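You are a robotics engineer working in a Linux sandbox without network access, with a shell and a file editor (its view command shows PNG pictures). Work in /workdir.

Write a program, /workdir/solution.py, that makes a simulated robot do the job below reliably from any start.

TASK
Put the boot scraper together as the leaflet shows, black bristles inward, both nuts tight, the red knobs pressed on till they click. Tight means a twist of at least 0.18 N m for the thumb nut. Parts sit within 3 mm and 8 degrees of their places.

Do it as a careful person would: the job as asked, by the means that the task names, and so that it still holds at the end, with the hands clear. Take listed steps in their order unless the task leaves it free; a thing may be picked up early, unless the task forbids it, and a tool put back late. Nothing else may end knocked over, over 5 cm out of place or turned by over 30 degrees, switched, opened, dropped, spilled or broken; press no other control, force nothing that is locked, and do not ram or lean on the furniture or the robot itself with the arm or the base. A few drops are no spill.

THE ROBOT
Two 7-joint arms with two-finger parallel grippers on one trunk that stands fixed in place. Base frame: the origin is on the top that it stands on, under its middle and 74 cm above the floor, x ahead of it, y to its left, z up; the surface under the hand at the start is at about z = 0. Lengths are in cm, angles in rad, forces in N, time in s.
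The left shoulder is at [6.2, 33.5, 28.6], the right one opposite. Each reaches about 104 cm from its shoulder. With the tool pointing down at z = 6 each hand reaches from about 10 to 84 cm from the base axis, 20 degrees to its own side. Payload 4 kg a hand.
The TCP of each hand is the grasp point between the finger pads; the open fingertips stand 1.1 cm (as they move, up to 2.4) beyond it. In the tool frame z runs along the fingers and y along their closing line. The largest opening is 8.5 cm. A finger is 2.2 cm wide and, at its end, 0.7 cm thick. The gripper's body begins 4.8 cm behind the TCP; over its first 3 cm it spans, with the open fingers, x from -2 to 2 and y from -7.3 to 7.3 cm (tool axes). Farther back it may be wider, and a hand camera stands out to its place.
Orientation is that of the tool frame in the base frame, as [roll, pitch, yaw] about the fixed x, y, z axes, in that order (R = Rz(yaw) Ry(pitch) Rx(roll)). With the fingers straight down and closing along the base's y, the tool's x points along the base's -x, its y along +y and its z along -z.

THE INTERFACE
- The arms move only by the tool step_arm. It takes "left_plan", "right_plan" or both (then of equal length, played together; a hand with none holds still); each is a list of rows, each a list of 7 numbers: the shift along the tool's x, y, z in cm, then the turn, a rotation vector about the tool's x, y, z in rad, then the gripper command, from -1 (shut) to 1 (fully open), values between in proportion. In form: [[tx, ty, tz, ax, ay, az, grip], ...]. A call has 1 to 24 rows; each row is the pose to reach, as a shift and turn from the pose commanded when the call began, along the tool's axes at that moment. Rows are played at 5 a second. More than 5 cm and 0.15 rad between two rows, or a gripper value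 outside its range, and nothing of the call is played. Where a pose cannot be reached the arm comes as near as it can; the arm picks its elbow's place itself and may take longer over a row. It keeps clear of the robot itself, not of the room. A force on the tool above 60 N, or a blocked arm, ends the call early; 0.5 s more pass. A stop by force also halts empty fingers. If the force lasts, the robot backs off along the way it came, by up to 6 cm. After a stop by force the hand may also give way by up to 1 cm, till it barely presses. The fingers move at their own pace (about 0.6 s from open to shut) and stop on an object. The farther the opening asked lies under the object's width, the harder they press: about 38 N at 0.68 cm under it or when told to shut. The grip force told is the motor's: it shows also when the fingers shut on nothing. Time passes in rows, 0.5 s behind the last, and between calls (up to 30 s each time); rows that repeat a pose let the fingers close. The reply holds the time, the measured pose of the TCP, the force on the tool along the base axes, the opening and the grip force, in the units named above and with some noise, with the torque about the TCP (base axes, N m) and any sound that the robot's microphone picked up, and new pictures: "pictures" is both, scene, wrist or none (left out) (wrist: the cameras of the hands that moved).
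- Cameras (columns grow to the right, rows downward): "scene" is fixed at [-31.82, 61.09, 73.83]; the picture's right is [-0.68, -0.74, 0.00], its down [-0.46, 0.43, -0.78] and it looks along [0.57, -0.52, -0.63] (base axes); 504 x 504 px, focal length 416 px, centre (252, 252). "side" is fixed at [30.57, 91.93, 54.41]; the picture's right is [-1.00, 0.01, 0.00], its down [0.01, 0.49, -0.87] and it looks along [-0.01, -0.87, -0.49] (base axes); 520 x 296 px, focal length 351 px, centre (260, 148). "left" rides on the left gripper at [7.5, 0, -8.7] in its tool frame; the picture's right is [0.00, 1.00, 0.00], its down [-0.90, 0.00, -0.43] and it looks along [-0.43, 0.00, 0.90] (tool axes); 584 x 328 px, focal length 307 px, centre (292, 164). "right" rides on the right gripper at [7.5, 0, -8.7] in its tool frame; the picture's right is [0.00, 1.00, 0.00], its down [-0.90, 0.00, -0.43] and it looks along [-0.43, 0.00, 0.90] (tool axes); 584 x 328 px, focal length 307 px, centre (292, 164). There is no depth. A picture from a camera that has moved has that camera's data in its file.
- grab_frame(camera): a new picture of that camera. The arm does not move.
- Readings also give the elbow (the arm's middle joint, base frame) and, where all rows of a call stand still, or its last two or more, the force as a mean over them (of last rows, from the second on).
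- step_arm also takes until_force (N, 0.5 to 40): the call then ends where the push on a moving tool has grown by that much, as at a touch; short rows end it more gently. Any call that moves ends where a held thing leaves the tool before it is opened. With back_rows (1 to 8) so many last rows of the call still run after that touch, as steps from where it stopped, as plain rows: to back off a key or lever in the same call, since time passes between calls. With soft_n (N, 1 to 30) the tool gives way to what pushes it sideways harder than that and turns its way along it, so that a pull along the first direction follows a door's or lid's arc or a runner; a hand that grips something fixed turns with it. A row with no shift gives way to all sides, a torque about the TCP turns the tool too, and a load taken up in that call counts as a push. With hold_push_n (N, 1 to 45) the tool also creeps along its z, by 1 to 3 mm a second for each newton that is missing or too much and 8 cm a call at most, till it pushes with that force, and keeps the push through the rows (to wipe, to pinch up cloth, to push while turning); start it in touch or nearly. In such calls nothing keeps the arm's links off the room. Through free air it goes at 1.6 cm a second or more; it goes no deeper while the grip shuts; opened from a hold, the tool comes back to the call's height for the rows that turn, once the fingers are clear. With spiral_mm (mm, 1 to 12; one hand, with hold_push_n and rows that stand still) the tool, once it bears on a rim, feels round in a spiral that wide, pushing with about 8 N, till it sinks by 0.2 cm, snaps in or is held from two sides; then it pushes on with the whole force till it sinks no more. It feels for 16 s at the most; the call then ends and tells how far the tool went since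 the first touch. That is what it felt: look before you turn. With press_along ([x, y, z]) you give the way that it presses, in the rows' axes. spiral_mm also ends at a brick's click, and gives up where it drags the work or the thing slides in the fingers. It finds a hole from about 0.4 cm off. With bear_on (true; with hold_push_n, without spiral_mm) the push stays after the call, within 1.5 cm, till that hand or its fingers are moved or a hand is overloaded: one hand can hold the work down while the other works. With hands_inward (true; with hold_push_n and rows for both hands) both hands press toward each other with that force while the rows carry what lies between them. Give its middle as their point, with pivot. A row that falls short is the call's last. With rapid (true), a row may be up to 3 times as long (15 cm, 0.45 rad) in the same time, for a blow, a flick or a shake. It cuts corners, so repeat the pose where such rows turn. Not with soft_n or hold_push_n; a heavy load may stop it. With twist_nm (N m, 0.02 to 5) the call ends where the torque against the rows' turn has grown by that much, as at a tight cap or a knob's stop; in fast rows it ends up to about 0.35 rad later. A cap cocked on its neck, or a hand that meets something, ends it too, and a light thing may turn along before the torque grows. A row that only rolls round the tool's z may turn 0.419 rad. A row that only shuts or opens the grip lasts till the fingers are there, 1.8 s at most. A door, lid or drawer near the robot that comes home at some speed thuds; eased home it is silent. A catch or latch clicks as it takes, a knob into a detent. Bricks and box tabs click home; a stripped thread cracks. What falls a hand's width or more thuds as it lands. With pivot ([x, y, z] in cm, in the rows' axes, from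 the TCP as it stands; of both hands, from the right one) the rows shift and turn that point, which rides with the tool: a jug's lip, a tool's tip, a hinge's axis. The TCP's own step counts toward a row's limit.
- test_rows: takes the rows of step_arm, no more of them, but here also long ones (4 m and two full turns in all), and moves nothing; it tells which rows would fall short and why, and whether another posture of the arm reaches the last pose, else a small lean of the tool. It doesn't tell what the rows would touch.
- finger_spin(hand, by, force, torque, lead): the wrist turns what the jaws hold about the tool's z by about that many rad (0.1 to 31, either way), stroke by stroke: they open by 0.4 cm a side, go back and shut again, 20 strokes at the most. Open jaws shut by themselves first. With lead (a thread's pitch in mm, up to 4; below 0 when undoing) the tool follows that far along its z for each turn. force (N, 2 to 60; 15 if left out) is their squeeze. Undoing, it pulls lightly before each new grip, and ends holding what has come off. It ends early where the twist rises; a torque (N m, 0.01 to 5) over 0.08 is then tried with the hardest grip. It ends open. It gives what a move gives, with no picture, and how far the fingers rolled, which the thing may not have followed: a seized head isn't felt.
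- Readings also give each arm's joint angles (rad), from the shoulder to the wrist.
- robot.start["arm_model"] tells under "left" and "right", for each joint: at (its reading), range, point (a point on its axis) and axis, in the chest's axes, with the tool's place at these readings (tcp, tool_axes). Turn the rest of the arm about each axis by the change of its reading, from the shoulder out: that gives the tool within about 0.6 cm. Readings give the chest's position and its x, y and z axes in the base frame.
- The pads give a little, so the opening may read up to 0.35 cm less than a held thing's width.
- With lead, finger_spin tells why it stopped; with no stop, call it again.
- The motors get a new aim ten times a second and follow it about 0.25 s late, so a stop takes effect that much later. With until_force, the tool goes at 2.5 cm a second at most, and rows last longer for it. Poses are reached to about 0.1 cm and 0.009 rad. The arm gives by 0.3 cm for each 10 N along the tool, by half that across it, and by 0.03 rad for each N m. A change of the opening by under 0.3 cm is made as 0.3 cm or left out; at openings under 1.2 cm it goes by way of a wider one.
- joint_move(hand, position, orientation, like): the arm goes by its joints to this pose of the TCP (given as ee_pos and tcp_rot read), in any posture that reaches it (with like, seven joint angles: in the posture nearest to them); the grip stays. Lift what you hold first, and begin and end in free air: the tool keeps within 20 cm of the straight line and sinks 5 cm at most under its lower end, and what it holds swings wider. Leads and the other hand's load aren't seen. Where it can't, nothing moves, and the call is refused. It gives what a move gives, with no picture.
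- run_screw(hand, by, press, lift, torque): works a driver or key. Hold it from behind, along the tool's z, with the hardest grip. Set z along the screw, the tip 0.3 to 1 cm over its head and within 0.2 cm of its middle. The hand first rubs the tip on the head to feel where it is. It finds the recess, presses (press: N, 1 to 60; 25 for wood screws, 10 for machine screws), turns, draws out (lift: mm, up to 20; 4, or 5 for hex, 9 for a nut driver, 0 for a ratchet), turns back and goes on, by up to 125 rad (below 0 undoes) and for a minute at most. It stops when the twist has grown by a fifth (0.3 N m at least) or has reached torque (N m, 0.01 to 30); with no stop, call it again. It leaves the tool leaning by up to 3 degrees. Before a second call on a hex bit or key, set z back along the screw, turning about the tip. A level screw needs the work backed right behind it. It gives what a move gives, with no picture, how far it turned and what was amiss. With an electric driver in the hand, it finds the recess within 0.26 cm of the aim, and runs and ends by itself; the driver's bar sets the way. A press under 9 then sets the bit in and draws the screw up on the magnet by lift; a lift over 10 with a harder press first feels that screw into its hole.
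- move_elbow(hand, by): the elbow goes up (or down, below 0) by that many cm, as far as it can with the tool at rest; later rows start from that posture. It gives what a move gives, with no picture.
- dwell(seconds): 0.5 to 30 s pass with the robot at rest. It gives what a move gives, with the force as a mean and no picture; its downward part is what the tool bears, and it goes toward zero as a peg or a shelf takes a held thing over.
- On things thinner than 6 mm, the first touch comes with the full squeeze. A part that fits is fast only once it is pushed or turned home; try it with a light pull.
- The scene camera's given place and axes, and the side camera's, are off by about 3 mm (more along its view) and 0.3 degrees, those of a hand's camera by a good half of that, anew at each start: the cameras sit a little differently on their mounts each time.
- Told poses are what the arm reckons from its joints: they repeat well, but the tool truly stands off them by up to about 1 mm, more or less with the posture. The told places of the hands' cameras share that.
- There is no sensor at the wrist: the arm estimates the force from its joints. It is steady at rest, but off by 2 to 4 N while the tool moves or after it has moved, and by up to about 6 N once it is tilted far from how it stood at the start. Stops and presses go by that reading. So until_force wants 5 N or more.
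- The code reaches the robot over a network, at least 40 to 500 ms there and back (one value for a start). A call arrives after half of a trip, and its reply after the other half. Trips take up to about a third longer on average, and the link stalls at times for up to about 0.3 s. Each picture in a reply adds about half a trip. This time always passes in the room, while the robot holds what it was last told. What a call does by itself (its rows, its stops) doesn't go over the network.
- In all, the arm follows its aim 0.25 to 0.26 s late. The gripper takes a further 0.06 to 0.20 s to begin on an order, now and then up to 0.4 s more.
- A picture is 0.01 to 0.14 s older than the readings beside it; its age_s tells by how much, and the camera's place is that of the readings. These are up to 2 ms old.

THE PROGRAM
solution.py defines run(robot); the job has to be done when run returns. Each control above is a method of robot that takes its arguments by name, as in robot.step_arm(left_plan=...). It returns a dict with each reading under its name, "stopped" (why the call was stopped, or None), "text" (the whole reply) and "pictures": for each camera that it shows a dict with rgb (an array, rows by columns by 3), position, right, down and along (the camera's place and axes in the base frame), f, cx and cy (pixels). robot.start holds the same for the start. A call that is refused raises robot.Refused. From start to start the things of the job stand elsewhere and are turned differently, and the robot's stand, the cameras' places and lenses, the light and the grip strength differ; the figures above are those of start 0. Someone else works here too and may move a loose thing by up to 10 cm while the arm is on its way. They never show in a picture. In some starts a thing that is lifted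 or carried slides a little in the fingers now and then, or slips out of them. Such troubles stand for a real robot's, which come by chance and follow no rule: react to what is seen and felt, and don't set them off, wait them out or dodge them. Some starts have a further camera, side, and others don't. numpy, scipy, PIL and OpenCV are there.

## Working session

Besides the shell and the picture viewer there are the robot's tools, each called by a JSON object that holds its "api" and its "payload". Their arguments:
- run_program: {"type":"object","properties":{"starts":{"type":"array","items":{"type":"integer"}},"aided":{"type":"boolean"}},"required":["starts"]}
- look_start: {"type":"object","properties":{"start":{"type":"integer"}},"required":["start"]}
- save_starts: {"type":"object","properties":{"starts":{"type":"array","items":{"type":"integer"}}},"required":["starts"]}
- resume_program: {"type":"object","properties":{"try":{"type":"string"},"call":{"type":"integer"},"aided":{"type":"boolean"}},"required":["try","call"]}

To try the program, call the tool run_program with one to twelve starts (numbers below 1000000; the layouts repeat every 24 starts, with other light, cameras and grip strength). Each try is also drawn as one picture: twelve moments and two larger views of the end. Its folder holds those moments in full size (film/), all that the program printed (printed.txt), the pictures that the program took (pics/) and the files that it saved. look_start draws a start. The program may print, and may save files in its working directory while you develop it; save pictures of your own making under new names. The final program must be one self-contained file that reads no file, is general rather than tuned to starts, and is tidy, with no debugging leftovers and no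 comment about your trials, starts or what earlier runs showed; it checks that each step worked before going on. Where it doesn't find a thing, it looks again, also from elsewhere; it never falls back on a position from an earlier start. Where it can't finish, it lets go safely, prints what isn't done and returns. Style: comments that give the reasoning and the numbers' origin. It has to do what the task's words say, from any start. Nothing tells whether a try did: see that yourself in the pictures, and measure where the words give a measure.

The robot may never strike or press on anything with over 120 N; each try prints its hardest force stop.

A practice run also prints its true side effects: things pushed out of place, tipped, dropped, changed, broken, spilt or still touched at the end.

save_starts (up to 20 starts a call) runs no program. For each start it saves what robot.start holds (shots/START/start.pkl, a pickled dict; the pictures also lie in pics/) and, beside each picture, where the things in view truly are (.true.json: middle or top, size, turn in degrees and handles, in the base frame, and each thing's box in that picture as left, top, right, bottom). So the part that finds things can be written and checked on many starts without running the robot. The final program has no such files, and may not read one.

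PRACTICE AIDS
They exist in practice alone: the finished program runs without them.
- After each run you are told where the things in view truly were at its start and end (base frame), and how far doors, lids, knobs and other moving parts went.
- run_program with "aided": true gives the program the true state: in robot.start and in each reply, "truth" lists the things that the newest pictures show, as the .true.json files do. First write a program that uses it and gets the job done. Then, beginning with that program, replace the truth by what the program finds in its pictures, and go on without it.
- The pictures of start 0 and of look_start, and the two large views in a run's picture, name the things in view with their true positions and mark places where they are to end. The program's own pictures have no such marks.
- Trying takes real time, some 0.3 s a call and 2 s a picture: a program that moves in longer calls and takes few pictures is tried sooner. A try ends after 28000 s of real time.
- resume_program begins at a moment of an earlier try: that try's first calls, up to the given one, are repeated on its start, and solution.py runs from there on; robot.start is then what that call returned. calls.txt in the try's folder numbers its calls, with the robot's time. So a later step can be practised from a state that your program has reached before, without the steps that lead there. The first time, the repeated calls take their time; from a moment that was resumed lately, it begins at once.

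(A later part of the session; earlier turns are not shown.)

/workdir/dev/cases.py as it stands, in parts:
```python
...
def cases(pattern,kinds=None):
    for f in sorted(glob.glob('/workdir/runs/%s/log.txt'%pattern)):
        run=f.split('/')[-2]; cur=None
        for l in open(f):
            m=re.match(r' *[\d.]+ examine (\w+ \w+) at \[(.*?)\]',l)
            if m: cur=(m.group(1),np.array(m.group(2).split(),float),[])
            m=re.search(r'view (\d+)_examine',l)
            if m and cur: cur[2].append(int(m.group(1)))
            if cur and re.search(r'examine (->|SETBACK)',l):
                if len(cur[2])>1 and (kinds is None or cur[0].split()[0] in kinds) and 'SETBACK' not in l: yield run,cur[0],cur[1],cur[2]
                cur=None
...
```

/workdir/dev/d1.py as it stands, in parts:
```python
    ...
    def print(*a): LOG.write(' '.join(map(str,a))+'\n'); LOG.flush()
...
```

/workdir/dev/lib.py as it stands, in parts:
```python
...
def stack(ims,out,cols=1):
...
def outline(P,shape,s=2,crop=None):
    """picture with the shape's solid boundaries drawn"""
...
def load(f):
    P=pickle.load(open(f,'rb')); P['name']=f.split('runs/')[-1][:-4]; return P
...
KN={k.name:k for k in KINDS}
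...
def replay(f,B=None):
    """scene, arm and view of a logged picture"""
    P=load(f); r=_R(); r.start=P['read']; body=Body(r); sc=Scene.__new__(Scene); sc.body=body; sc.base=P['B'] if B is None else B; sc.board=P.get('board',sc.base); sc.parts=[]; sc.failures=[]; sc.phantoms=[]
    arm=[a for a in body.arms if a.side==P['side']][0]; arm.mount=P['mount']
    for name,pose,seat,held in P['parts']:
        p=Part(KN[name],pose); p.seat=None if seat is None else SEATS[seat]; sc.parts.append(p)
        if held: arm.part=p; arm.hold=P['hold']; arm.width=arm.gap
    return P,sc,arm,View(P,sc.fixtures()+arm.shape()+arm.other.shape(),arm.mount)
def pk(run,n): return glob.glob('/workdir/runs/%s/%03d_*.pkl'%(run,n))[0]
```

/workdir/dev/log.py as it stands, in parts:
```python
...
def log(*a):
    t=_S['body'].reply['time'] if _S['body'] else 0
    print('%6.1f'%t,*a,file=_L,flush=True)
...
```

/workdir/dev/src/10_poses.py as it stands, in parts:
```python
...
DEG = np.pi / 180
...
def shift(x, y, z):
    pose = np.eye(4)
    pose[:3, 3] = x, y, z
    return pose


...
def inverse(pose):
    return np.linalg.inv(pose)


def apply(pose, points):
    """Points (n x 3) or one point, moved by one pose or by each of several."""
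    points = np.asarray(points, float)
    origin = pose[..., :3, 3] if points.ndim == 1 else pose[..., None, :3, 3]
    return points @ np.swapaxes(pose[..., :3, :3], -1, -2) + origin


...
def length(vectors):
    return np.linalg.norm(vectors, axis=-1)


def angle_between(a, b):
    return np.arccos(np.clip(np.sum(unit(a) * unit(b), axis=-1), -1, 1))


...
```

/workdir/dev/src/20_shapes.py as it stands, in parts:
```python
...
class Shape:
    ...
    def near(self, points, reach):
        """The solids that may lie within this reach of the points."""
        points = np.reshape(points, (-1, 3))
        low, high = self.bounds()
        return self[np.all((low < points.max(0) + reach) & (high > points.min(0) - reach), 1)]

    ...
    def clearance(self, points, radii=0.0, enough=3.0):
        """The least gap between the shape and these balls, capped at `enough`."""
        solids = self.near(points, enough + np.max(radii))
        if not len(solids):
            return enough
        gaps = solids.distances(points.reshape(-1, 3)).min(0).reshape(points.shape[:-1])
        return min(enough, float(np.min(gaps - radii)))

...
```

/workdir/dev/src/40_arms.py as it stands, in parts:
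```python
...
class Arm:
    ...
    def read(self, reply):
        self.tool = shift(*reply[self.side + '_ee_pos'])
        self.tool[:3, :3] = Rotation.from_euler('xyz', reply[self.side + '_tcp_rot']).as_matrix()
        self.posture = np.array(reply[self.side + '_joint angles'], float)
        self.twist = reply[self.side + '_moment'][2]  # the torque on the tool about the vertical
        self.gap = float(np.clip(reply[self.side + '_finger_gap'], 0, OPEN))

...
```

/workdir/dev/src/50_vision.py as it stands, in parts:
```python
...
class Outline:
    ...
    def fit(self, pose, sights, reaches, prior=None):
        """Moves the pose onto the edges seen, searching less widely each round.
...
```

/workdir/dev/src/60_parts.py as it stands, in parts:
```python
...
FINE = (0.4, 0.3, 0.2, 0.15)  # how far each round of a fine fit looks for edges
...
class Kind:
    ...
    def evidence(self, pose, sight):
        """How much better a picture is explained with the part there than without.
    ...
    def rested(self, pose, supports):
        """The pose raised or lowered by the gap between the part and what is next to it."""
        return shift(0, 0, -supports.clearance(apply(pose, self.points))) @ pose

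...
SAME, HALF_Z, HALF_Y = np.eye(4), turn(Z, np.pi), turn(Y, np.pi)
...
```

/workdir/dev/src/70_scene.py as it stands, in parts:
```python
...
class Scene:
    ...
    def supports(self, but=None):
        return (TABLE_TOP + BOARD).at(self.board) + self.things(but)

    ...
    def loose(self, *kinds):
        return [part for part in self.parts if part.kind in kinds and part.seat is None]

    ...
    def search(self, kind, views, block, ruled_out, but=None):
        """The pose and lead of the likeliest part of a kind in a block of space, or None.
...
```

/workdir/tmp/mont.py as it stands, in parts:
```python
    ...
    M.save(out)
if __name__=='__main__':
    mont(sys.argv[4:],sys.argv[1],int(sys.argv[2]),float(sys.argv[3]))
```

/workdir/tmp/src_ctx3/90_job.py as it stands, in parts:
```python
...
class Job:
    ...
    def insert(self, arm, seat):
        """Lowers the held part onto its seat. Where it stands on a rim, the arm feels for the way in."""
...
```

```bash
cd /workdir && export OMP_NUM_THREADS=1 && grep -n "view\|examine" runs/029_start499/log.txt | sed -n 22,34p | cut -c1-120; grep -n " view \|examine" runs/029_start495/log.txt | awk '$2>905 && $2<1225' | grep -v survey | cut -c1-120; grep -v "step_\|joint \| view \|base_in\|survey\|shove\|PRINT" runs/029_start500/log.txt | cut -c1-150 | sed -n '/take thumb nut/,$p' | head -60
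```

```text
85: 124.5     view 018_survey
87: 126.1     view 019_survey
89: 129.3     view 020_survey
91: 132.2     view 021_survey
95: 140.2     view 022_survey
98: 158.4     view 023_confirm
100: 160.9     view 024_confirm
103: 160.9 examine sole brush at [-0.3 -4.4  4.7] tilt 90
105: 162.3     view 025_examine
107: 164.7     view 026_examine
108: 164.7    examine -> sole brush at [-0.4 -4.5  4.8] tilt 90 err [ 0.09  0.03 -0.02] tilt 90/90 cpu 1.2
109: 164.7 examine sole brush at [-7.1 21.   3.4] tilt 0
113: 176.9     view 027_examine
530: 906.2     view 079_tighten
532: 910.3     view 080_confirm
536: 910.3 examine thumb nut at [-21.2 -14.4   1.2] tilt 158
538: 913.5     view 081_examine
540: 917.2     view 082_examine
541: 917.2    examine -> thumb nut at [-21.4 -14.2   0.8] tilt 178  cpu 1.0
567: 984.9 examine thumb nut at [-21.4 -14.4   0.6] tilt 13
 463.3 take thumb nut left slant 1 open +1.4 hold [-0.    0.    3.01]
 478.6    take SETBACK a thumb nut slipped from the fingers
 478.6    move SETBACK a thumb nut slipped from the fingers
 501.4 examine thumb nut at [-10.5 -25.4   2.1] tilt 8
 513.4    examine -> thumb nut at [-10.5 -25.2   2. ] tilt 2 err [ 0.03  0.02 -0.05] tilt 2/0 cpu 1.1
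 513.4 take thumb nut right slant 14 open +1.4 hold [-0.55  0.    3.14]
 532.7    in hand moved [ 0.04  0.   -0.03] [-0.2  -0.64  0.06] err [-0.03  0.02 -0.02] tilt 1/0
 538.9 insert seat 5 right slant 15 open +1.4
 538.9    in hand moved [-0.04 -0.02 -0.02] [ 0.04  0.32 -0.01] err [ 0.06  0.05 -0.04] tilt 0/1
 541.0    in hand moved [0.05 0.03 0.04] [ 0.06 -0.03 -0.01] err [ 0.04 -0.04 -0.03] tilt 0/2
 545.8    insert -> True off [-0.01  0.08  0.62] cpu 0.8
 553.3    confirm -> True thumb nut err [ 0.04 -0.07 -0.  ] tilt 0/0 cpu 0.4
 553.3 tighten 
 828.6    measured_stroke -> 0.59 cpu 0.0
 841.6    measured_stroke -> 0.58 cpu 0.0
 851.1    confirm -> True thumb nut err [ 0.04 -0.07 -0.  ] tilt 0/0 cpu 0.5
 851.1    tighten ->  cpu 1.4
 851.1 examine thumb nut at [-11.4 -19.8   1.9] tilt 1
 859.5    examine -> thumb nut at [-11.3 -19.8   2. ] tilt 2 err [ 0.08 -0.02 -0.01] tilt 2/0 cpu 1.2
 859.5 take thumb nut right slant 2 open +1.4 hold [-0.    0.    3.01]
 876.8    take SETBACK a thumb nut slipped from the fingers
 876.8    move SETBACK a thumb nut slipped from the fingers
 937.5 examine thumb nut at [-11.4 -16.1   2.1] tilt 175
 957.5    examine -> thumb nut at [-11.3 -16.    2. ] tilt 179 err [ 0.02 -0.02  0.03] tilt 179/180 cpu 1.2
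 973.4 examine thumb nut at [-14.8 -16.    2. ] tilt 179
 977.6    examine -> thumb nut at [-14.5 -15.9   2.1] tilt 179 err [-0.02 -0.01  0.05] tilt 179/180 cpu 1.2
1023.0 examine thumb nut at [-14.4 -15.8   2. ] tilt 179
1042.5    examine -> thumb nut at [-14.4 -15.8   2. ] tilt 179 err [-0.01  0.01  0.03] tilt 179/180 cpu 1.3
1073.6 examine thumb nut at [-14.1 -15.9   2.5] tilt 151
1101.6    examine SETBACK something has been moved
1126.8 examine thumb nut at [-14.4 -15.9   2.2] tilt 163
1143.5    examine -> thumb nut at [-14.5 -15.9   2.1] tilt 179 err [-0.02 -0.    0.05] tilt 179/180 cpu 1.2
1189.3 examine thumb nut at [-14.4 -15.8   2. ] tilt 178
1207.9    examine -> thumb nut at [-14.4 -15.8   2. ] tilt 179 err [-0.02  0.01  0.03] tilt 179/180 cpu 1.1
1252.9 examine thumb nut at [-14.4 -15.8   2. ] tilt 178
1272.2    examine -> thumb nut at [-14.4 -15.8   1.6] tilt 1 err [-0.    0.04 -0.42] tilt 1/180 cpu 1.1
1272.2 take thumb nut right slant 1 open +1.4 hold [-0.    0.    3.21]
1288.9    in hand moved [0.13 0.   0.07] [ 0.21  0.56 -0.  ] err [-0.09  0.06 -0.41] tilt 2/179
1292.0 insert seat 6 right slant 1 open +0.9
1292.0    in hand moved [-0.03 -0.02 -0.04] [-0.22 -0.36  0.  ] err [-0.05  0.06 -0.37] tilt 0/179
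1294.1    in hand moved [ 0.02  0.03 -0.01] [ 0.04  0.07 -0.  ] err [-0.1   0.02 -0.37] tilt 0/179
1303.8    insert -> True off [-0.27  0.03 -0.39] cpu 0.8
1324.3    confirm -> False thumb nut err [ 0.05 -0.02  0.6 ] tilt 0/180 cpu 2.0
1324.3    fit SETBACK a thumb nut doesn't sit in its place
1324.3    move SETBACK a thumb nut doesn't sit in its place
1389.9 examine thumb nut at [-8.6  0.1  4.5] tilt 161
1408.7    examine -> thumb nut at [-8.5  0.1  4.5] tilt 178 err [-0.06  0.01  0.05] tilt 178/180 cpu 1.2
1451.3 examine thumb nut at [-8.5  0.1  4.5] tilt 177
1471.0    examine -> thumb nut at [-8.5  0.   4. ] tilt 1 err [-0.04  0.02 -0.48] tilt 1/180 cpu 2.3
1471.0 take thumb nut right slant 1 open +0.6 hold [-0.    0.    3.21]
1487.2    in hand moved [ 0.03 -0.01  0.01] [-0.11  0.41 -0.  ] err [-0.06  0.03 -0.44] tilt 1/180
1490.0 insert seat 6 right slant 1 open +0.9
1490.0    in hand moved [ 0.02 -0.01 -0.01] [-0.03  0.12 -0.  ] err [-0.02 -0.   -0.44] tilt 0/179
1492.1    in hand moved [-0.04  0.01 -0.02] [ 0.03  0.19 -0.  ] err [-0.04  0.03 -0.48] tilt 0/179
1503.3    insert -> True off [-0.19 -0.   -0.58] cpu 0.7
1523.7    confirm -> False thumb nut err [ 0.18 -0.03  0.6 ] tilt 0/180 cpu 2.0
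1523.7    fit SETBACK a thumb nut doesn't sit in its place
1523.7    move SETBACK a thumb nut doesn't sit in its place
1553.1 examine thumb nut at [-8.5  0.   4.5] tilt 178
1573.0    examine -> thumb nut at [-8.5  0.   4. ] tilt 1 err [ 0.04  0.   -0.47] tilt 1/180 cpu 2.0
```

```bash
cd /workdir && export OMP_NUM_THREADS=1 && ls runs/029_start495/*examine.pkl | sed -n 15,40p | xargs -n1 basename | tr '\n' ' '; python3 - <<'E'
import sys; sys.path.insert(0,'/workdir/dev')
from lib import *
ims=[Image.fromarray(load(pk('029_start499',n))['rgb']) for n in (25,26)]+[Image.fromarray(load(pk('029_start495',n))['rgb']) for n in (81,82)]
stack(ims,'tmp/a.png',2)
E
```

```text
070_examine.pkl 071_examine.pkl 081_examine.pkl 082_examine.pkl 091_examine.pkl 092_examine.pkl 101_examine.pkl 102_examine.pkl 111_examine.pkl 112_examine.pkl 129_examine.pkl 130_examine.pkl 131_examine.pkl 140_examine.pkl 141_examine.pkl 142_examine.pkl 
```

View /workdir/tmp/a.png

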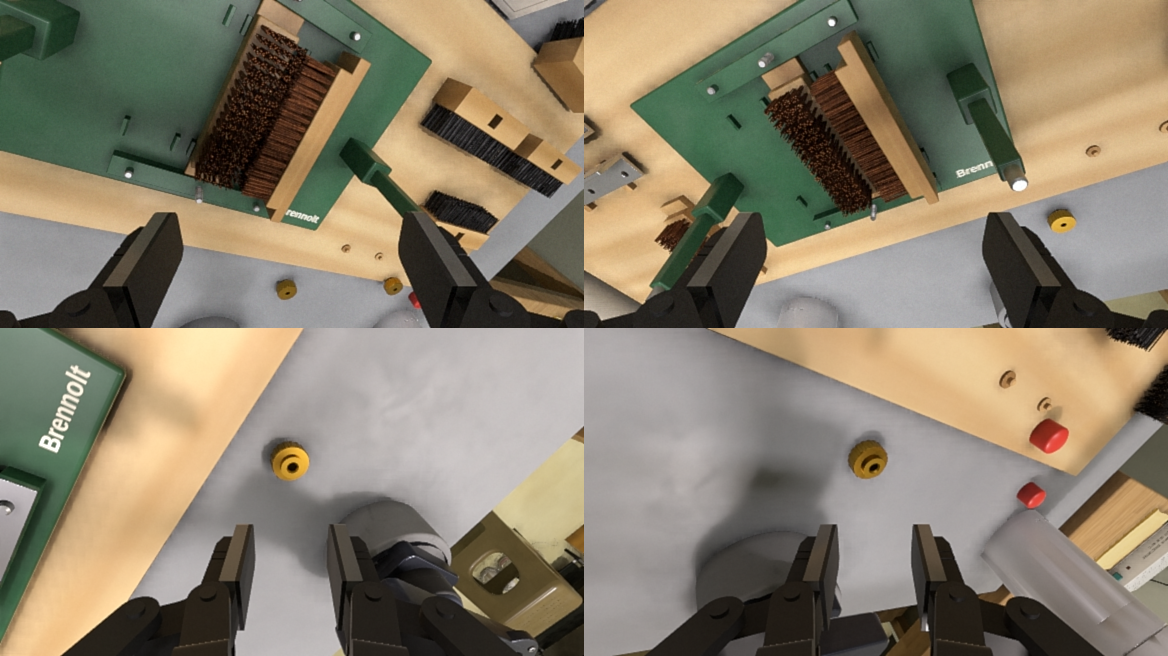

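```bash
cd /workdir && cat dev/src/50_vision.py | sed -n '/^class Outline/,$p'
```

```text
class Outline:
    """A shape's edges, to be matched to pictures. Smooth solids show only against other paints."""

    def __init__(self, shape, step, smooth=()):
        self.shape, self.step, self.smooth = shape, step, smooth
        self.samples = shape.edges(step)
        low, high = shape.bounds()
        self.middle = (low.min(0) + high.max(0)) / 2
        self.radius = length(high.max(0) - self.middle)

    def expected(self, pose, sight):
        """The edge samples that should show, as points, pixels, normals, lengths in px,
        and the paints before and beyond each."""
        view, shape = sight.view, self.shape.at(pose)
        flanks = self.shape.flanks(apply(inverse(pose), view.eye), self.step)
        points, directions, sizes, solids = map(np.concatenate, zip(self.samples, flanks))
        points = apply(pose, points)
        pixels, depth = view.project(points)
        tangents = view.project(points + (directions * sizes[:, None]) @ pose[:3, :3].T)[0] - pixels
        keep = sight.unhidden(pixels, depth) & (length(tangents) > 0.5)
        keep[keep] = shape.cast(view.eye, view.rays(pixels[keep]))[0] > depth[keep] - 0.06
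        points, pixels, tangents = points[keep], pixels[keep], tangents[keep]
        normals = unit(tangents[:, ::-1] * (1, -1))
        beside = np.concatenate([pixels - 1.2 * normals, pixels + 1.2 * normals])
        depth, paints = shape.cast(view.eye, view.rays(beside))
        paints = np.where(np.isfinite(depth), paints, view.read(sight.paint, beside)).reshape(2, -1)
        keep = (paints[0] != paints[1]) | ~np.isin(solids[keep], self.smooth)
        return points[keep], pixels[keep], normals[keep], length(tangents[keep]), paints[:, keep]

    def measure(self, pose, sight, reach):
        """Looks for each edge sample within a reach (cm) across itself.

        The edge is where the tone steps most and the two paints part best. Returned:
        the points, how their pixels move across the edge per cm, the offsets found (px),
        how distinct each is (0 to 1), the lengths (px) and the expected scatter (px).
        """
        view = sight.view
        points, pixels, normals, sizes, paints = self.expected(pose, sight)
        if not len(points):
            return points, points, sizes, sizes, sizes, sizes
        depth = view.project(points)[1]
        scale = view.focal / depth
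        width = np.clip(reach * scale, 1.5, 22)[:, None]
        steps = np.arange(-np.ceil(width.max()) - 1.5, np.ceil(width.max()) + 2, 0.5)
        lines = pixels[:, None] + steps[:, None] * normals[:, None]
        aside = normals[:, None, ::-1] * (1, -1) * np.clip(sizes / 3, 0.5, 2)[:, None, None]
        tone, odds = 0, 0
        for line in (lines - aside, lines, lines + aside):
            tone += cv2.remap(view.tone, (line - 0.5).astype(np.float32), None, cv2.INTER_LINEAR,
                              borderMode=cv2.BORDER_REPLICATE) / 3
            odds += view.odds(paints[0, :, None], paints[1, :, None], line) / 3
        slope = length(tone[:, 2:] - tone[:, :-2])
        parting = (np.cumsum(odds, 1) - odds / 2)[:, 1:-1] / (2 * SURE)
        steps = steps[1:-1]
        merit = 0.7 * parting + 2.0 * np.sqrt(slope) - 1.5 * (steps / width) ** 2
        merit[np.abs(steps) > width] = -np.inf
        # The steepest place within a pixel of the best one, to a fraction by a parabola.
        rows, best = np.arange(len(points)), merit.argmax(1)
        best = np.where(np.abs(steps - steps[best, None]) <= 1, slope, -1).argmax(1).clip(1, len(steps) - 2)
        before, peak, after = (slope[rows, best + i] for i in (-1, 0, 1))
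        offsets = steps[best] + np.clip(0.25 * (after - before) / np.maximum(2 * peak - before - after, 1e-3),
                                        -0.25, 0.25)
        distinct = np.clip((peak - 0.12) / 0.5, 0, 1) * (np.abs(offsets) < width[:, 0] + 0.6)
        # Bristles are ragged by 1.2 mm; other edges are as true as their bevels.
        ragged = np.isin(paints, (BLACK, BROWN)).any(0)
        scatter = 0.45 + np.where(ragged, 0.12, 0.012) * scale
        across = normals @ view.pose[:3, :2].T
        along = np.sum(normals * (pixels - view.centre), 1)[:, None] / view.focal * view.pose[:3, 2]
        return points, (across - along) * scale[:, None], offsets, distinct, sizes, scatter

    def fit(self, pose, sights, reaches, prior=None):
        """Moves the pose onto the edges seen, searching less widely each round.

        A prior is (pose, information matrix of a twist about the shape's middle).
        """
        for reach in reaches:
            centre = apply(pose, self.middle)
            found = [self.measure(pose, sight, reach) for sight in sights]
            points, gains, offsets, distinct, sizes, scatter = map(np.concatenate, zip(*found))
            slopes = np.c_[gains, np.cross(points - centre, gains)]
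            # Neighbouring pixels err alike, so 6 px of edge count as one reading.
            weights = distinct * np.minimum(sizes / 6, 1) / scatter ** 2
            tolerance = 1.5 * scatter + 0.3 * reach * length(gains)
            damping = np.diag(np.repeat([1, self.radius ** 2], 3)) / reach ** 2
            pull, information = np.zeros(6), np.zeros((6, 6))
            if prior is not None:
                information = prior[1]
                pull = information @ twist_between(pose, prior[0], centre)
            twist = np.zeros(6)
            for _ in range(4):
                robust = weights / (1 + ((offsets - slopes @ twist) / tolerance) ** 2) ** 2
                twist = np.linalg.solve(slopes.T * robust @ slopes + damping + information,
                                        slopes.T * robust @ offsets + pull)
            pose = twisted(pose, twist, centre)
        return pose

    def support(self, pose, sight):
        """The length (px) of the edges that should show, and of those that do, in their place."""
        _, _, offsets, distinct, sizes, scatter = self.measure(pose, sight, 0.3)
        return sizes.sum(), np.sum(sizes * distinct * np.exp(-0.5 * (offsets / (1.5 * scatter)) ** 2))

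    def share(self, pose, sights):
        """The share of the edges that show in their place: over a half for a true pose, a fifth by chance."""
        expected, found = np.sum([self.support(pose, sight) for sight in sights], 0)
        return found / (expected + 20)


def belief(pose, shifts, turns, axes=np.eye(3)):
    """A prior for Outline.fit, from standard deviations along and about three axes."""
    information = np.zeros((6, 6))
    information[:3, :3] = axes / np.square(shifts) @ axes.T
    information[3:, 3:] = axes / np.square(turns) @ axes.T
    return pose, information
```

```bash
cd /workdir && export OMP_NUM_THREADS=1 && cat > tmp/nutid.py <<'E'
"""all examine groups on round parts in the given runs: evidence and gap of the best pose and its best rival"""
import sys; sys.path.insert(0,'/workdir/dev')
from lib import *
import re
def groups(run):
    L=open('/workdir/runs/%s/log.txt'%run).read().split('\n'); cur=None
    for l in L:
        m=re.match(r'\s*\S+ examine (thumb nut|red knob) at \[(.*?)\]',l)
        if m: cur=[m[1],np.array(list(map(float,m[2].split()))),[]]
        elif cur and re.search(r'view (\d+)_examine',l): cur[2].append(int(re.search(r'view (\d+)_',l)[1]))
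        elif cur and 'examine ->' in l: yield (*cur,l); cur=None
        elif cur and 'SETBACK' in l: cur=None
if __name__=='__main__':
  for run in sys.argv[1:]:
    for name,at,ns,line in groups(run):
        R=[replay(pk(run,n)) for n in ns[:2]]; views=[r[3] for r in R]; P,sc,arm,_=R[-1]; kind=KN[name]
        part=min(sc.loose(kind),key=lambda p:length(apply(inverse(sc.base),p.middle)-at))
        sights=sc.sights(views,part.middle,part); sup=sc.supports(part).near(part.middle,14); out=[]
        for att in (SAME,HALF_Y):
            pose=kind.rested(kind.rested(shift(*part.middle+0.2*Z)@att@shift(*-kind.outline.middle),sup),sup)
            pose=kind.fit(kind.fit(pose,sights,sup,(0.8,0.5,0.3)),sights,sup,FINE)
            out.append('tilt %3.0f ev %4.0f gap %5.2f'%(angle_between(pose[:3,2],Z)/DEG,sum(kind.evidence(pose,s) for s in sights),sup.clearance(apply(pose,kind.points))))
        print(run,name,ns,*out,'|',re.search(r'tilt \d+.*?cpu',line)[0][:-3],flush=True)
E
python3 tmp/nutid.py 029_start495 029_start500 029_start492 029_start493
```

```text
029_start495 thumb nut [62, 63] tilt   2 ev  335 gap -0.04 tilt 177 ev  277 gap  0.42 | tilt 2 err [ 0.06  0.03 -0.02] tilt 2/0 
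029_start495 thumb nut [70, 71] tilt   2 ev  344 gap -0.07 tilt 176 ev  281 gap  0.38 | tilt 2  
029_start495 thumb nut [81, 82] tilt   1 ev  291 gap -0.45 tilt 178 ev  331 gap  0.00 | tilt 178  
029_start495 thumb nut [91, 92] tilt   1 ev  243 gap -0.44 tilt 179 ev  268 gap -0.02 | tilt 179  
029_start495 thumb nut [101, 102] tilt   1 ev  262 gap -0.37 tilt 179 ev  290 gap  0.02 | tilt 179  
029_start495 thumb nut [111, 112] tilt   1 ev  221 gap -0.39 tilt 179 ev  242 gap  0.01 | tilt 1  
029_start495 thumb nut [129, 130, 131] tilt   1 ev  240 gap -0.17 tilt 179 ev  255 gap  0.02 | tilt 179 err [ 0.02 -0.02  0.09] tilt 179/180 
029_start495 thumb nut [140, 141, 142] tilt   1 ev  216 gap -0.16 tilt 179 ev  232 gap  0.04 | tilt 0 err [ 0.   -0.01 -0.45] tilt 0/180 
029_start500 thumb nut [68, 69] tilt   1 ev  351 gap -0.12 tilt 178 ev  305 gap  0.12 | tilt 1 err [ 0.01  0.   -0.11] tilt 1/0 
029_start500 thumb nut [76, 77] tilt   2 ev  401 gap -0.07 tilt 177 ev  332 gap  0.40 | tilt 2 err [ 0.03  0.02 -0.05] tilt 2/0 
029_start500 thumb nut [87, 88] tilt   2 ev  403 gap -0.03 tilt 176 ev  332 gap  0.12 | tilt 2 err [ 0.08 -0.02 -0.01] tilt 2/0 
029_start500 thumb nut [98, 99] tilt   1 ev  338 gap -0.45 tilt 180 ev  362 gap  0.01 | tilt 179 err [ 0.02 -0.02  0.03] tilt 179/180 
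029_start500 thumb nut [101, 102] tilt   2 ev  350 gap -0.40 tilt 179 ev  374 gap  0.02 | tilt 179 err [-0.02 -0.01  0.05] tilt 179/180 
029_start500 thumb nut [111, 112] tilt   1 ev  349 gap -0.46 tilt 179 ev  368 gap  0.01 | tilt 179 err [-0.01  0.01  0.03] tilt 179/180 
029_start500 thumb nut [125, 126] tilt   1 ev  341 gap -0.44 tilt 179 ev  359 gap  0.03 | tilt 179 err [-0.02 -0.    0.05] tilt 179/180 
029_start500 thumb nut [135, 136] tilt   1 ev  347 gap -0.45 tilt 179 ev  368 gap  0.02 | tilt 179 err [-0.02  0.01  0.03] tilt 179/180 
029_start500 thumb nut [145, 146] tilt   1 ev  352 gap -0.44 tilt 179 ev  372 gap  0.03 | tilt 1 err [-0.    0.04 -0.42] tilt 1/180 
029_start500 thumb nut [163, 164] tilt   1 ev  277 gap -0.17 tilt 178 ev  300 gap  0.01 | tilt 178 err [-0.06  0.01  0.05] tilt 178/180 
029_start500 thumb nut [170, 171, 172] tilt   1 ev  278 gap -0.21 tilt 179 ev  300 gap -0.04 | tilt 1 err [-0.04  0.02 -0.48] tilt 1/180 
029_start500 thumb nut [186, 187, 188] tilt   2 ev  277 gap -0.20 tilt 178 ev  299 gap -0.06 | tilt 1 err [ 0.04  0.   -0.47] tilt 1/180 
029_start500 thumb nut [202, 203, 204] tilt   1 ev  277 gap -0.18 tilt 178 ev  296 gap -0.01 | tilt 1 err [ 0.02 -0.03 -0.45] tilt 1/180 
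029_start492 thumb nut [46, 47] tilt   1 ev  366 gap -0.14 tilt 178 ev  312 gap  0.34 | tilt 1 err [ 0.06  0.05 -0.11] tilt 1/0 
029_start492 thumb nut [57, 58] tilt   1 ev  406 gap -0.11 tilt 177 ev  332 gap  0.34 | tilt 1 err [-0.02 -0.01 -0.1 ] tilt 1/0 
029_start492 red knob [100, 101] tilt   2 ev  394 gap -0.13 tilt 178 ev  342 gap -0.37 | tilt 2 err [-0.    0.01 -0.14] tilt 2/0 
029_start492 red knob [109, 110] tilt   1 ev  368 gap -0.15 tilt 179 ev  315 gap -0.38 | tilt 1 err [ 0.01  0.05 -0.18] tilt 1/0 
029_start493 thumb nut [46, 47] tilt   2 ev  384 gap -0.03 tilt 177 ev  322 gap  0.40 | tilt 2 err [-0.05  0.09 -0.01] tilt 2/0 
029_start493 thumb nut [57, 58] tilt  15 ev  273 gap -0.12 tilt 156 ev  270 gap -0.13 | tilt 27 err [-0.02 -0.06 -0.08] tilt 27/24 
029_start493 red knob [100, 101] tilt   1 ev  388 gap -0.04 tilt 179 ev  335 gap -0.23 | tilt 1 err [-0.14 -0.02 -0.06] tilt 1/0 
029_start493 red knob [109, 110] tilt   2 ev  396 gap -0.11 tilt 177 ev  346 gap -0.33 | tilt 2 err [-0.13 -0.03 -0.13] tilt 2/0 
```

```bash
cd /workdir && for f in runs/02[2369]_*/log.txt; do awk -v f=${f:5:12} '/PRINT Setback.*slipped/{s=$0; getline; k=s; sub(/.*Setback: a /,"",k); sub(/ slipped.*/,"",k); print f, k, "|", last; want=k} /step_|joint /{last=substr($0,1,75)} want!="" && $0 ~ "examine -> " want {print "        ", substr($0,1,80); n++; if(n>=1){want="";n=0}}' $f; done | sed 's/  */ /g' | cut -c1-130
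```

```text
022_start13/ thumb nut | 421.0 step_ l 9 {'until_force': 15} [21.82 -6.47 8.34] F [ 0.9 -1.6
 474.8 examine -> thumb nut at [-17.9 -33. 1.1] tilt 24 err [-0.02 0.03 -
022_start13/ red knob | 1446.4 joint l 0 {'dq': 0.3} [ 33.59 -12.92 18.37] F [0.3 1.6 0.6] M
 1473.6 examine -> red knob at [ 4. -16.3 2.6] tilt 85 err [ 0.03 -0.09 0
022_start17/ sole brush | 221.0 step_ r 9 {'until_force': 15} [14.87 19.01 8.72] F [-2.4 0.4
 296.3 examine -> sole brush at [-22. 9.4 2.8] tilt 7 err [ 0.05 -0.06 -
022_start17/ side brush | 1556.6 step_ r 9 {'until_force': 15} [ 40.7 -28.88 12.6 ] F [-0.3 -
 1641.7 examine -> side brush at [ -3.7 -23.5 2.8] tilt 0 err [-0.01 0.09 -
022_start17/ side brush | 1794.7 step_ r 9 {'until_force': 15} [ 37.73 -32.51 10.81] F [ 0.3 -
 1870.0 examine -> side brush at [ 5.1 -43.3 2.8] tilt 0 err [-0.02 0.02 -
022_start4/l thumb nut | 674.0 step_ l 2 {'until_force': 15} [ 16.67 -30.54 4.68] F [0.9 0.
 710.7 examine -> thumb nut at [-19.8 -31.5 1.3] tilt 89 err [ 0.03 -0. -
023_start103 thumb nut | 386.6 joint l 0 {'dq': 0.03} [28.07 5.14 23.73] F [ 0.1 -0.1 0.7] 
 422.7 examine -> thumb nut at [-5.9 23.9 2. ] tilt 2 err [-0. -0.05 -0.03
023_start103 thumb nut | 440.9 joint r 0 {'dq': 0.61} [31.07 2.73 22.52] F [ 2.6 -2.7 -1.1] 
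 487.9 examine -> thumb nut at [-3.7 22.3 2. ] tilt 2 err [-0.07 -0.07 -0.03
023_start110 side brush | 1088.3 joint r 0 {'dq': 1.12} [ 37.42 -23.78 19.45] F [ 0.7 1. -1.
 1889.8 examine -> side brush at [ 1.4 -3.5 2.6] tilt 5 err [ 1.14 -14.48 -
023_start110 side brush | 2201.1 step_ r 3 {'until_force': 15} [ 49.98 -30.36 7.03] F [-0.9 
 2293.6 examine -> side brush at [ 12.6 -45.3 2.6] tilt 169 err [ 0.02 -0.08
023_start110 red knob | 2507.1 joint r 0 {'dq': 1.27} [ 13.52 -12.65 17.1 ] F [1. 0. 0.2] 
 2541.2 examine -> red knob at [-22.6 -5.3 1. ] tilt 179 cpu 0.9
023_start114 thumb nut | 750.8 step_ l 10 {'until_force': 15} [11.29 -6.35 8.2 ] F [ 0.8 -1.
 834.0 examine -> thumb nut at [-15.2 -24.9 2. ] tilt 178 err [-0.08 -0.03 
023_start117 sole brush | 140.4 joint l 0 {'dq': 0.47} [ 30.97 -25.08 27.33] F [-0.4 -0.4 4.
 187.2 examine -> sole brush at [ 0.1 -5. 5.5] tilt 5 err [0.05 0.04 0.96] 
023_start98/ thumb nut | 400.8 step_ l 3 {'until_force': 8.0} [ 24.84 -24.52 5.45] F [ 1. 
 443.2 examine -> thumb nut at [-14.8 -45.2 0.7] tilt 24 err [ 0.1 -0.02 -
026_start244 thumb nut | 746.6 joint l 0 {'dq': 1.92} [31.51 24.31 8.93] F [ 0.7 0.4 -0.5] 
 782.0 examine -> thumb nut at [-1.3 26.5 2.4] tilt 88 err [-0.02 0.02 -0.1
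026_start253 thumb nut | 380.0 step_ l 9 {'until_force': 15} [21.69 -6.63 7.61] F [0.3 0.4 0
 422.5 examine -> thumb nut at [-17.9 -33. 1. ] tilt 24 err [ 0.05 0.05 -
026_start259 side brush | 1454.2 joint r 0 {'dq': 0.44} [ 43.75 -15.26 9.4 ] F [-1.6 -1.1 -0.
 1524.4 examine -> side brush at [ 10.3 -30.2 2.9] tilt 180 err [-0.14 -0.01
029_start495 thumb nut | 493.0 step_ l 9 {'until_force': 15} [12.15 -6.83 7.46] F [-0.2 1. 
 541.0 examine -> thumb nut at [-22. -25.1 0.8] tilt 2 cpu 1.1
029_start496 side brush | 1560.2 joint r 0 {'dq': 0.75} [ 42.25 -15.41 13.55] F [-0.2 -0.6 -0.
 1604.0 examine -> side brush at [ -3.1 -22.3 2.9] tilt 180 err [-0.02 -0.08
029_start496 side brush | 1710.3 step_ r 9 {'until_force': 15} [ 30.21 -32.73 7.6 ] F [-1.4 -
 1764.8 examine -> side brush at [ 8.7 -20.9 2.9] tilt 0 err [ 0.03 -0.01 -
029_start499 sole brush | 121.7 joint l 0 {'dq': 0.01} [37.53 5.6 31.72] F [-0.7 1. -1.8] 
 164.7 examine -> sole brush at [-0.4 -4.5 4.8] tilt 90 err [ 0.09 0.03 -0.
029_start499 sole brush | 952.9 step_ l 9 {'until_force': 15} [27.72 42.36 8.97] F [-2.6 2.1
 999.1 examine -> sole brush at [-0.5 -4.4 4.8] tilt 90 err [ 0.03 0.06 -0.
029_start500 sole brush | 167.8 step_ l 9 {'until_force': 15} [30.13 45.93 8.96] F [ 0.7 0.2
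 222.1 examine -> sole brush at [-6.8 35. 3.3] tilt 1 err [ 0.09 -0.05 -0.0
029_start500 thumb nut | 478.6 step_ l 9 {'until_force': 15} [22.63 -8.78 11.68] F [ 0. -0.9
 513.4 examine -> thumb nut at [-10.5 -25.2 2. ] tilt 2 err [ 0.03 0.02 -0
029_start500 thumb nut | 876.8 step_ r 9 {'until_force': 15} [22.44 -8.94 11.59] F [-0.5 0.2
 957.5 examine -> thumb nut at [-11.3 -16. 2. ] tilt 179 err [ 0.02 -0.02 
```

```bash
cd /workdir && cat dev/src/20_shapes.py | sed -n 1,125p; ls shots | head -30 | tr '\n' ' '; python3 -c "import mujoco" ; python3 -c "import pybullet"
```

```text
# ----------------------------------------------------------------- shapes

PAINTS = (OTHER, ROBOT, TABLE, PLANK, WOOD, GREEN, RED, BRASS, STEEL, BLACK, BROWN,
          HOLE) = range(12)


class Shape:
    """A union of painted solids: boxes, and cylinders along their own z."""

    def __init__(self, poses=(), halves=(), rounds=(), paints=()):
        self.poses = np.reshape(poses, (-1, 4, 4))
        self.halves = np.reshape(halves, (-1, 3))
        self.rounds = np.array(rounds, bool)
        self.paints = np.array(paints, int)

    def _fields(self):
        return self.poses, self.halves, self.rounds, self.paints

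    def __len__(self):
        return len(self.paints)

    def __getitem__(self, which):
        return Shape(*(field[which] for field in self._fields()))

    def __add__(self, other):
        return Shape(*map(np.concatenate, zip(self._fields(), other._fields())))

    def at(self, pose):
        return Shape(pose @ self.poses, self.halves, self.rounds, self.paints)

    def bounds(self):
        """The lower and upper corner of each solid's upright bounding box."""
        extent = np.einsum('kij,kj->ki', np.abs(self.poses[:, :3, :3]), self.halves)
        return self.poses[:, :3, 3] - extent, self.poses[:, :3, 3] + extent

    def near(self, points, reach):
        """The solids that may lie within this reach of the points."""
        points = np.reshape(points, (-1, 3))
        low, high = self.bounds()
        return self[np.all((low < points.max(0) + reach) & (high > points.min(0) - reach), 1)]

    def _local(self, points):
        return (points - self.poses[:, None, :3, 3]) @ self.poses[:, :3, :3]

    def distances(self, points):
        """Signed distance of each point (columns) from each solid (rows)."""
        local = self._local(points)
        out = np.abs(local) - self.halves[:, None]
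        radial = length(local[self.rounds, :, :2]) - self.halves[self.rounds, :1]
        out[self.rounds, :, 0], out[self.rounds, :, 1] = radial, -np.inf
        return length(np.maximum(out, 0)) + np.minimum(out.max(-1), 0)

    def clearance(self, points, radii=0.0, enough=3.0):
        """The least gap between the shape and these balls, capped at `enough`."""
        solids = self.near(points, enough + np.max(radii))
        if not len(solids):
            return enough
        gaps = solids.distances(points.reshape(-1, 3)).min(0).reshape(points.shape[:-1])
        return min(enough, float(np.min(gaps - radii)))

    def spans(self, origin, rays):
        """Where each ray (columns) enters and leaves each solid (rows); inf for a miss."""
        start = self._local(origin[None])
        along = rays @ self.poses[:, :3, :3]
        along = np.where(np.abs(along) < 1e-9, 1e-9, along)
        middle, half = -start / along, self.halves[:, None] / np.abs(along)
        enter, leave = (middle - half).max(-1), (middle + half).min(-1)
        k = self.rounds
        square = np.sum(along[k, :, :2] ** 2, -1)
        nearest = -np.sum(start[k, :, :2] * along[k, :, :2], -1) / square
        chord = nearest ** 2 - (np.sum(start[k, :, :2] ** 2, -1) - self.halves[k, :1] ** 2) / square
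        chord = np.sign(chord) * np.sqrt(np.abs(chord))
        enter[k], leave[k] = np.maximum(enter[k], nearest - chord), np.minimum(leave[k], nearest + chord)
        miss = (leave < enter) | (leave < 0)
        return np.where(miss, np.inf, enter), np.where(miss, np.inf, leave)

    def cast(self, origin, rays):
        """Depth and paint of what each ray meets first; inf and OTHER for nothing."""
        if not len(self):
            return np.full(len(rays), np.inf), np.full(len(rays), OTHER)
        enter = self.spans(origin, rays)[0]
        depth = enter.min(0)
        return depth, np.where(np.isfinite(depth), self.paints[enter.argmin(0)], OTHER)

    def corners(self):
        """The eight corners of each solid's own box."""
        return apply(self.poses, self.halves[:, None] * list(itertools.product(SIGNS, repeat=3)))

    def paint_at(self, points):
        """The paint of the last solid that holds each point; OTHER outside the shape."""
        inside = self.distances(points)[::-1] < 0
        return np.where(inside.any(0), self.paints[::-1][inside.argmax(0)], OTHER)

    def edges(self, step):
        """Samples on the edges that can show: point, direction, length and solid."""
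        rows = []
        for k, (half, is_round) in enumerate(zip(self.halves, self.rounds)):
            if is_round:
                count = max(10, int(2 * np.pi * half[0] / step))
                for out, sign in itertools.product(apply(turn(Z, circle(count)), X), SIGNS):
                    rows.append((k, out * half[0] + sign * half[2] * Z, out, Z, 2 * np.pi * half[0] / count))
                continue
            for along, a, b in ((X, Y, Z), (Y, Z, X), (Z, X, Y)):
                count = max(2, int(2 * (half @ along) / step))
                for t, s1, s2 in itertools.product((np.arange(count) + 0.5) / count * 2 - 1, SIGNS, SIGNS):
                    rows.append((k, half * (t * along + s1 * a + s2 * b), a, b, 2 * (half @ along) / count))
        solid, points, a, b, sizes = map(np.array, zip(*rows))
        points, a, b = (np.einsum('nij,nj->ni', self.poses[solid, :3, :3], v) for v in (points, a, b))
        points += self.poses[solid, :3, 3]
        # Where faces of one paint run on into each other, the four quadrants round
        # the line are alike in pairs, and no edge shows.
        p, q, r, s = (self.paint_at(points + 0.02 * (s1 * a + s2 * b)) for s1 in SIGNS for s2 in SIGNS)
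        shows = ~((p == q) & (r == s) | (p == r) & (q == s)) & (np.min([p, q, r, s], 0) == OTHER)
        return points[shows], np.cross(a, b)[shows], sizes[shows], solid[shows]

    def flanks(self, eye, step):
        """Like edges(), for the lines where the cylinders' sides turn away from an eye."""
        rows = [(np.zeros((0, 3)), np.zeros((0, 3)), np.zeros(0), np.zeros(0, int))]
        for k in np.flatnonzero(self.rounds & (self.paints != HOLE)):
            pose, (radius, _, half) = self.poses[k], self.halves[k]
            x, y, _ = (eye - pose[:3, 3]) @ pose[:3, :3]
            if np.hypot(x, y) > 1.5 * radius:
                count = max(2, int(2 * half / step))
                angles = np.arctan2(y, x) + np.repeat(SIGNS, count) * np.arccos(radius / np.hypot(x, y))
0 1 10 11 12 13 14 15 16 17 18 19 2 20 21 22 23 3 4 5 6 7 8 9 Traceback (most recent call last):
  File "<string>", line 1, in <module>
    import pybullet
ModuleNotFoundError: No module named 'pybullet'
```

```bash
cd /workdir && python3 -c "import mujoco; print(mujoco.__version__)"; python3 - <<'E'
import glob,re,numpy as np,collections
takes=collections.Counter(); slips=collections.Counter(); 
for f in sorted(glob.glob('/workdir/runs/02[2369]_*/log.txt')):
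    cur=None
    for l in open(f):
        m=re.match(r'\s*\S+ take (.*?) (left|right) slant (\d+).*hold (.*)',l)
        if m: cur=m[1]; hold=m[4]; takes[cur]+=1
        m=re.search(r'in hand moved \[(.*?)\] \[(.*?)\]',l)
        if m:
            a=np.array(list(map(float,m[1].split()))); b=np.array(list(map(float,m[2].split())))
            if np.linalg.norm(a)>0.3 or np.linalg.norm(b)>5: print(f[14:26],cur,a,b)
        if 'PRINT' in l and ('slipped' in l or 'has slid' in l): slips[(cur,'slipped' in l)]+=1
        if 'PRINT' in l and 'slipped' in l and 'nut' in l: print('    nut slip',f[14:26],hold)
print(takes,slips)
E
```

```text
3.10.0
    nut slip 022_start13/ [-0.    0.    3.21]
    nut slip 022_start4/l [-2.05  0.    1.64]
    nut slip 023_start103 [-0.    0.    3.01]
    nut slip 023_start103 [-0.    0.    3.21]
023_start110 sole brush [0.29 0.03 0.46] [-0.25 -3.91  0.21]
023_start110 sole brush [ 0.32  0.04 -0.6 ] [ 0.68 -5.81  0.12]
    nut slip 023_start114 [-1.84  0.    2.15]
    nut slip 023_start98/ [-1.06  0.    2.93]
    nut slip 026_start244 [1.5  0.   2.59]
    nut slip 026_start253 [-0.    0.    3.21]
026_start259 clamp bar [-0.    0.01  0.61] [-0.51 -5.12  0.12]
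026_start259 thumb nut [ 0.31 -0.01  0.16] [-0.41 -0.73  0.11]
    nut slip 029_start495 [-0.    0.    3.21]
029_start500 sole brush [ 0.34 -0.    0.61] [-1.17 -3.79  0.34]
    nut slip 029_start500 [-0.    0.    3.01]
    nut slip 029_start500 [-0.    0.    3.01]
Counter({'side brush': 198, 'sole brush': 184, 'thumb nut': 132, 'red knob': 119, 'clamp bar': 96}) Counter({('thumb nut', True): 11, ('sole brush', False): 7, ('side brush', True): 7, ('sole brush', True): 5, ('red knob', True): 2, ('red knob', False): 2, ('clamp bar', False): 2, ('side brush', False): 1})
```

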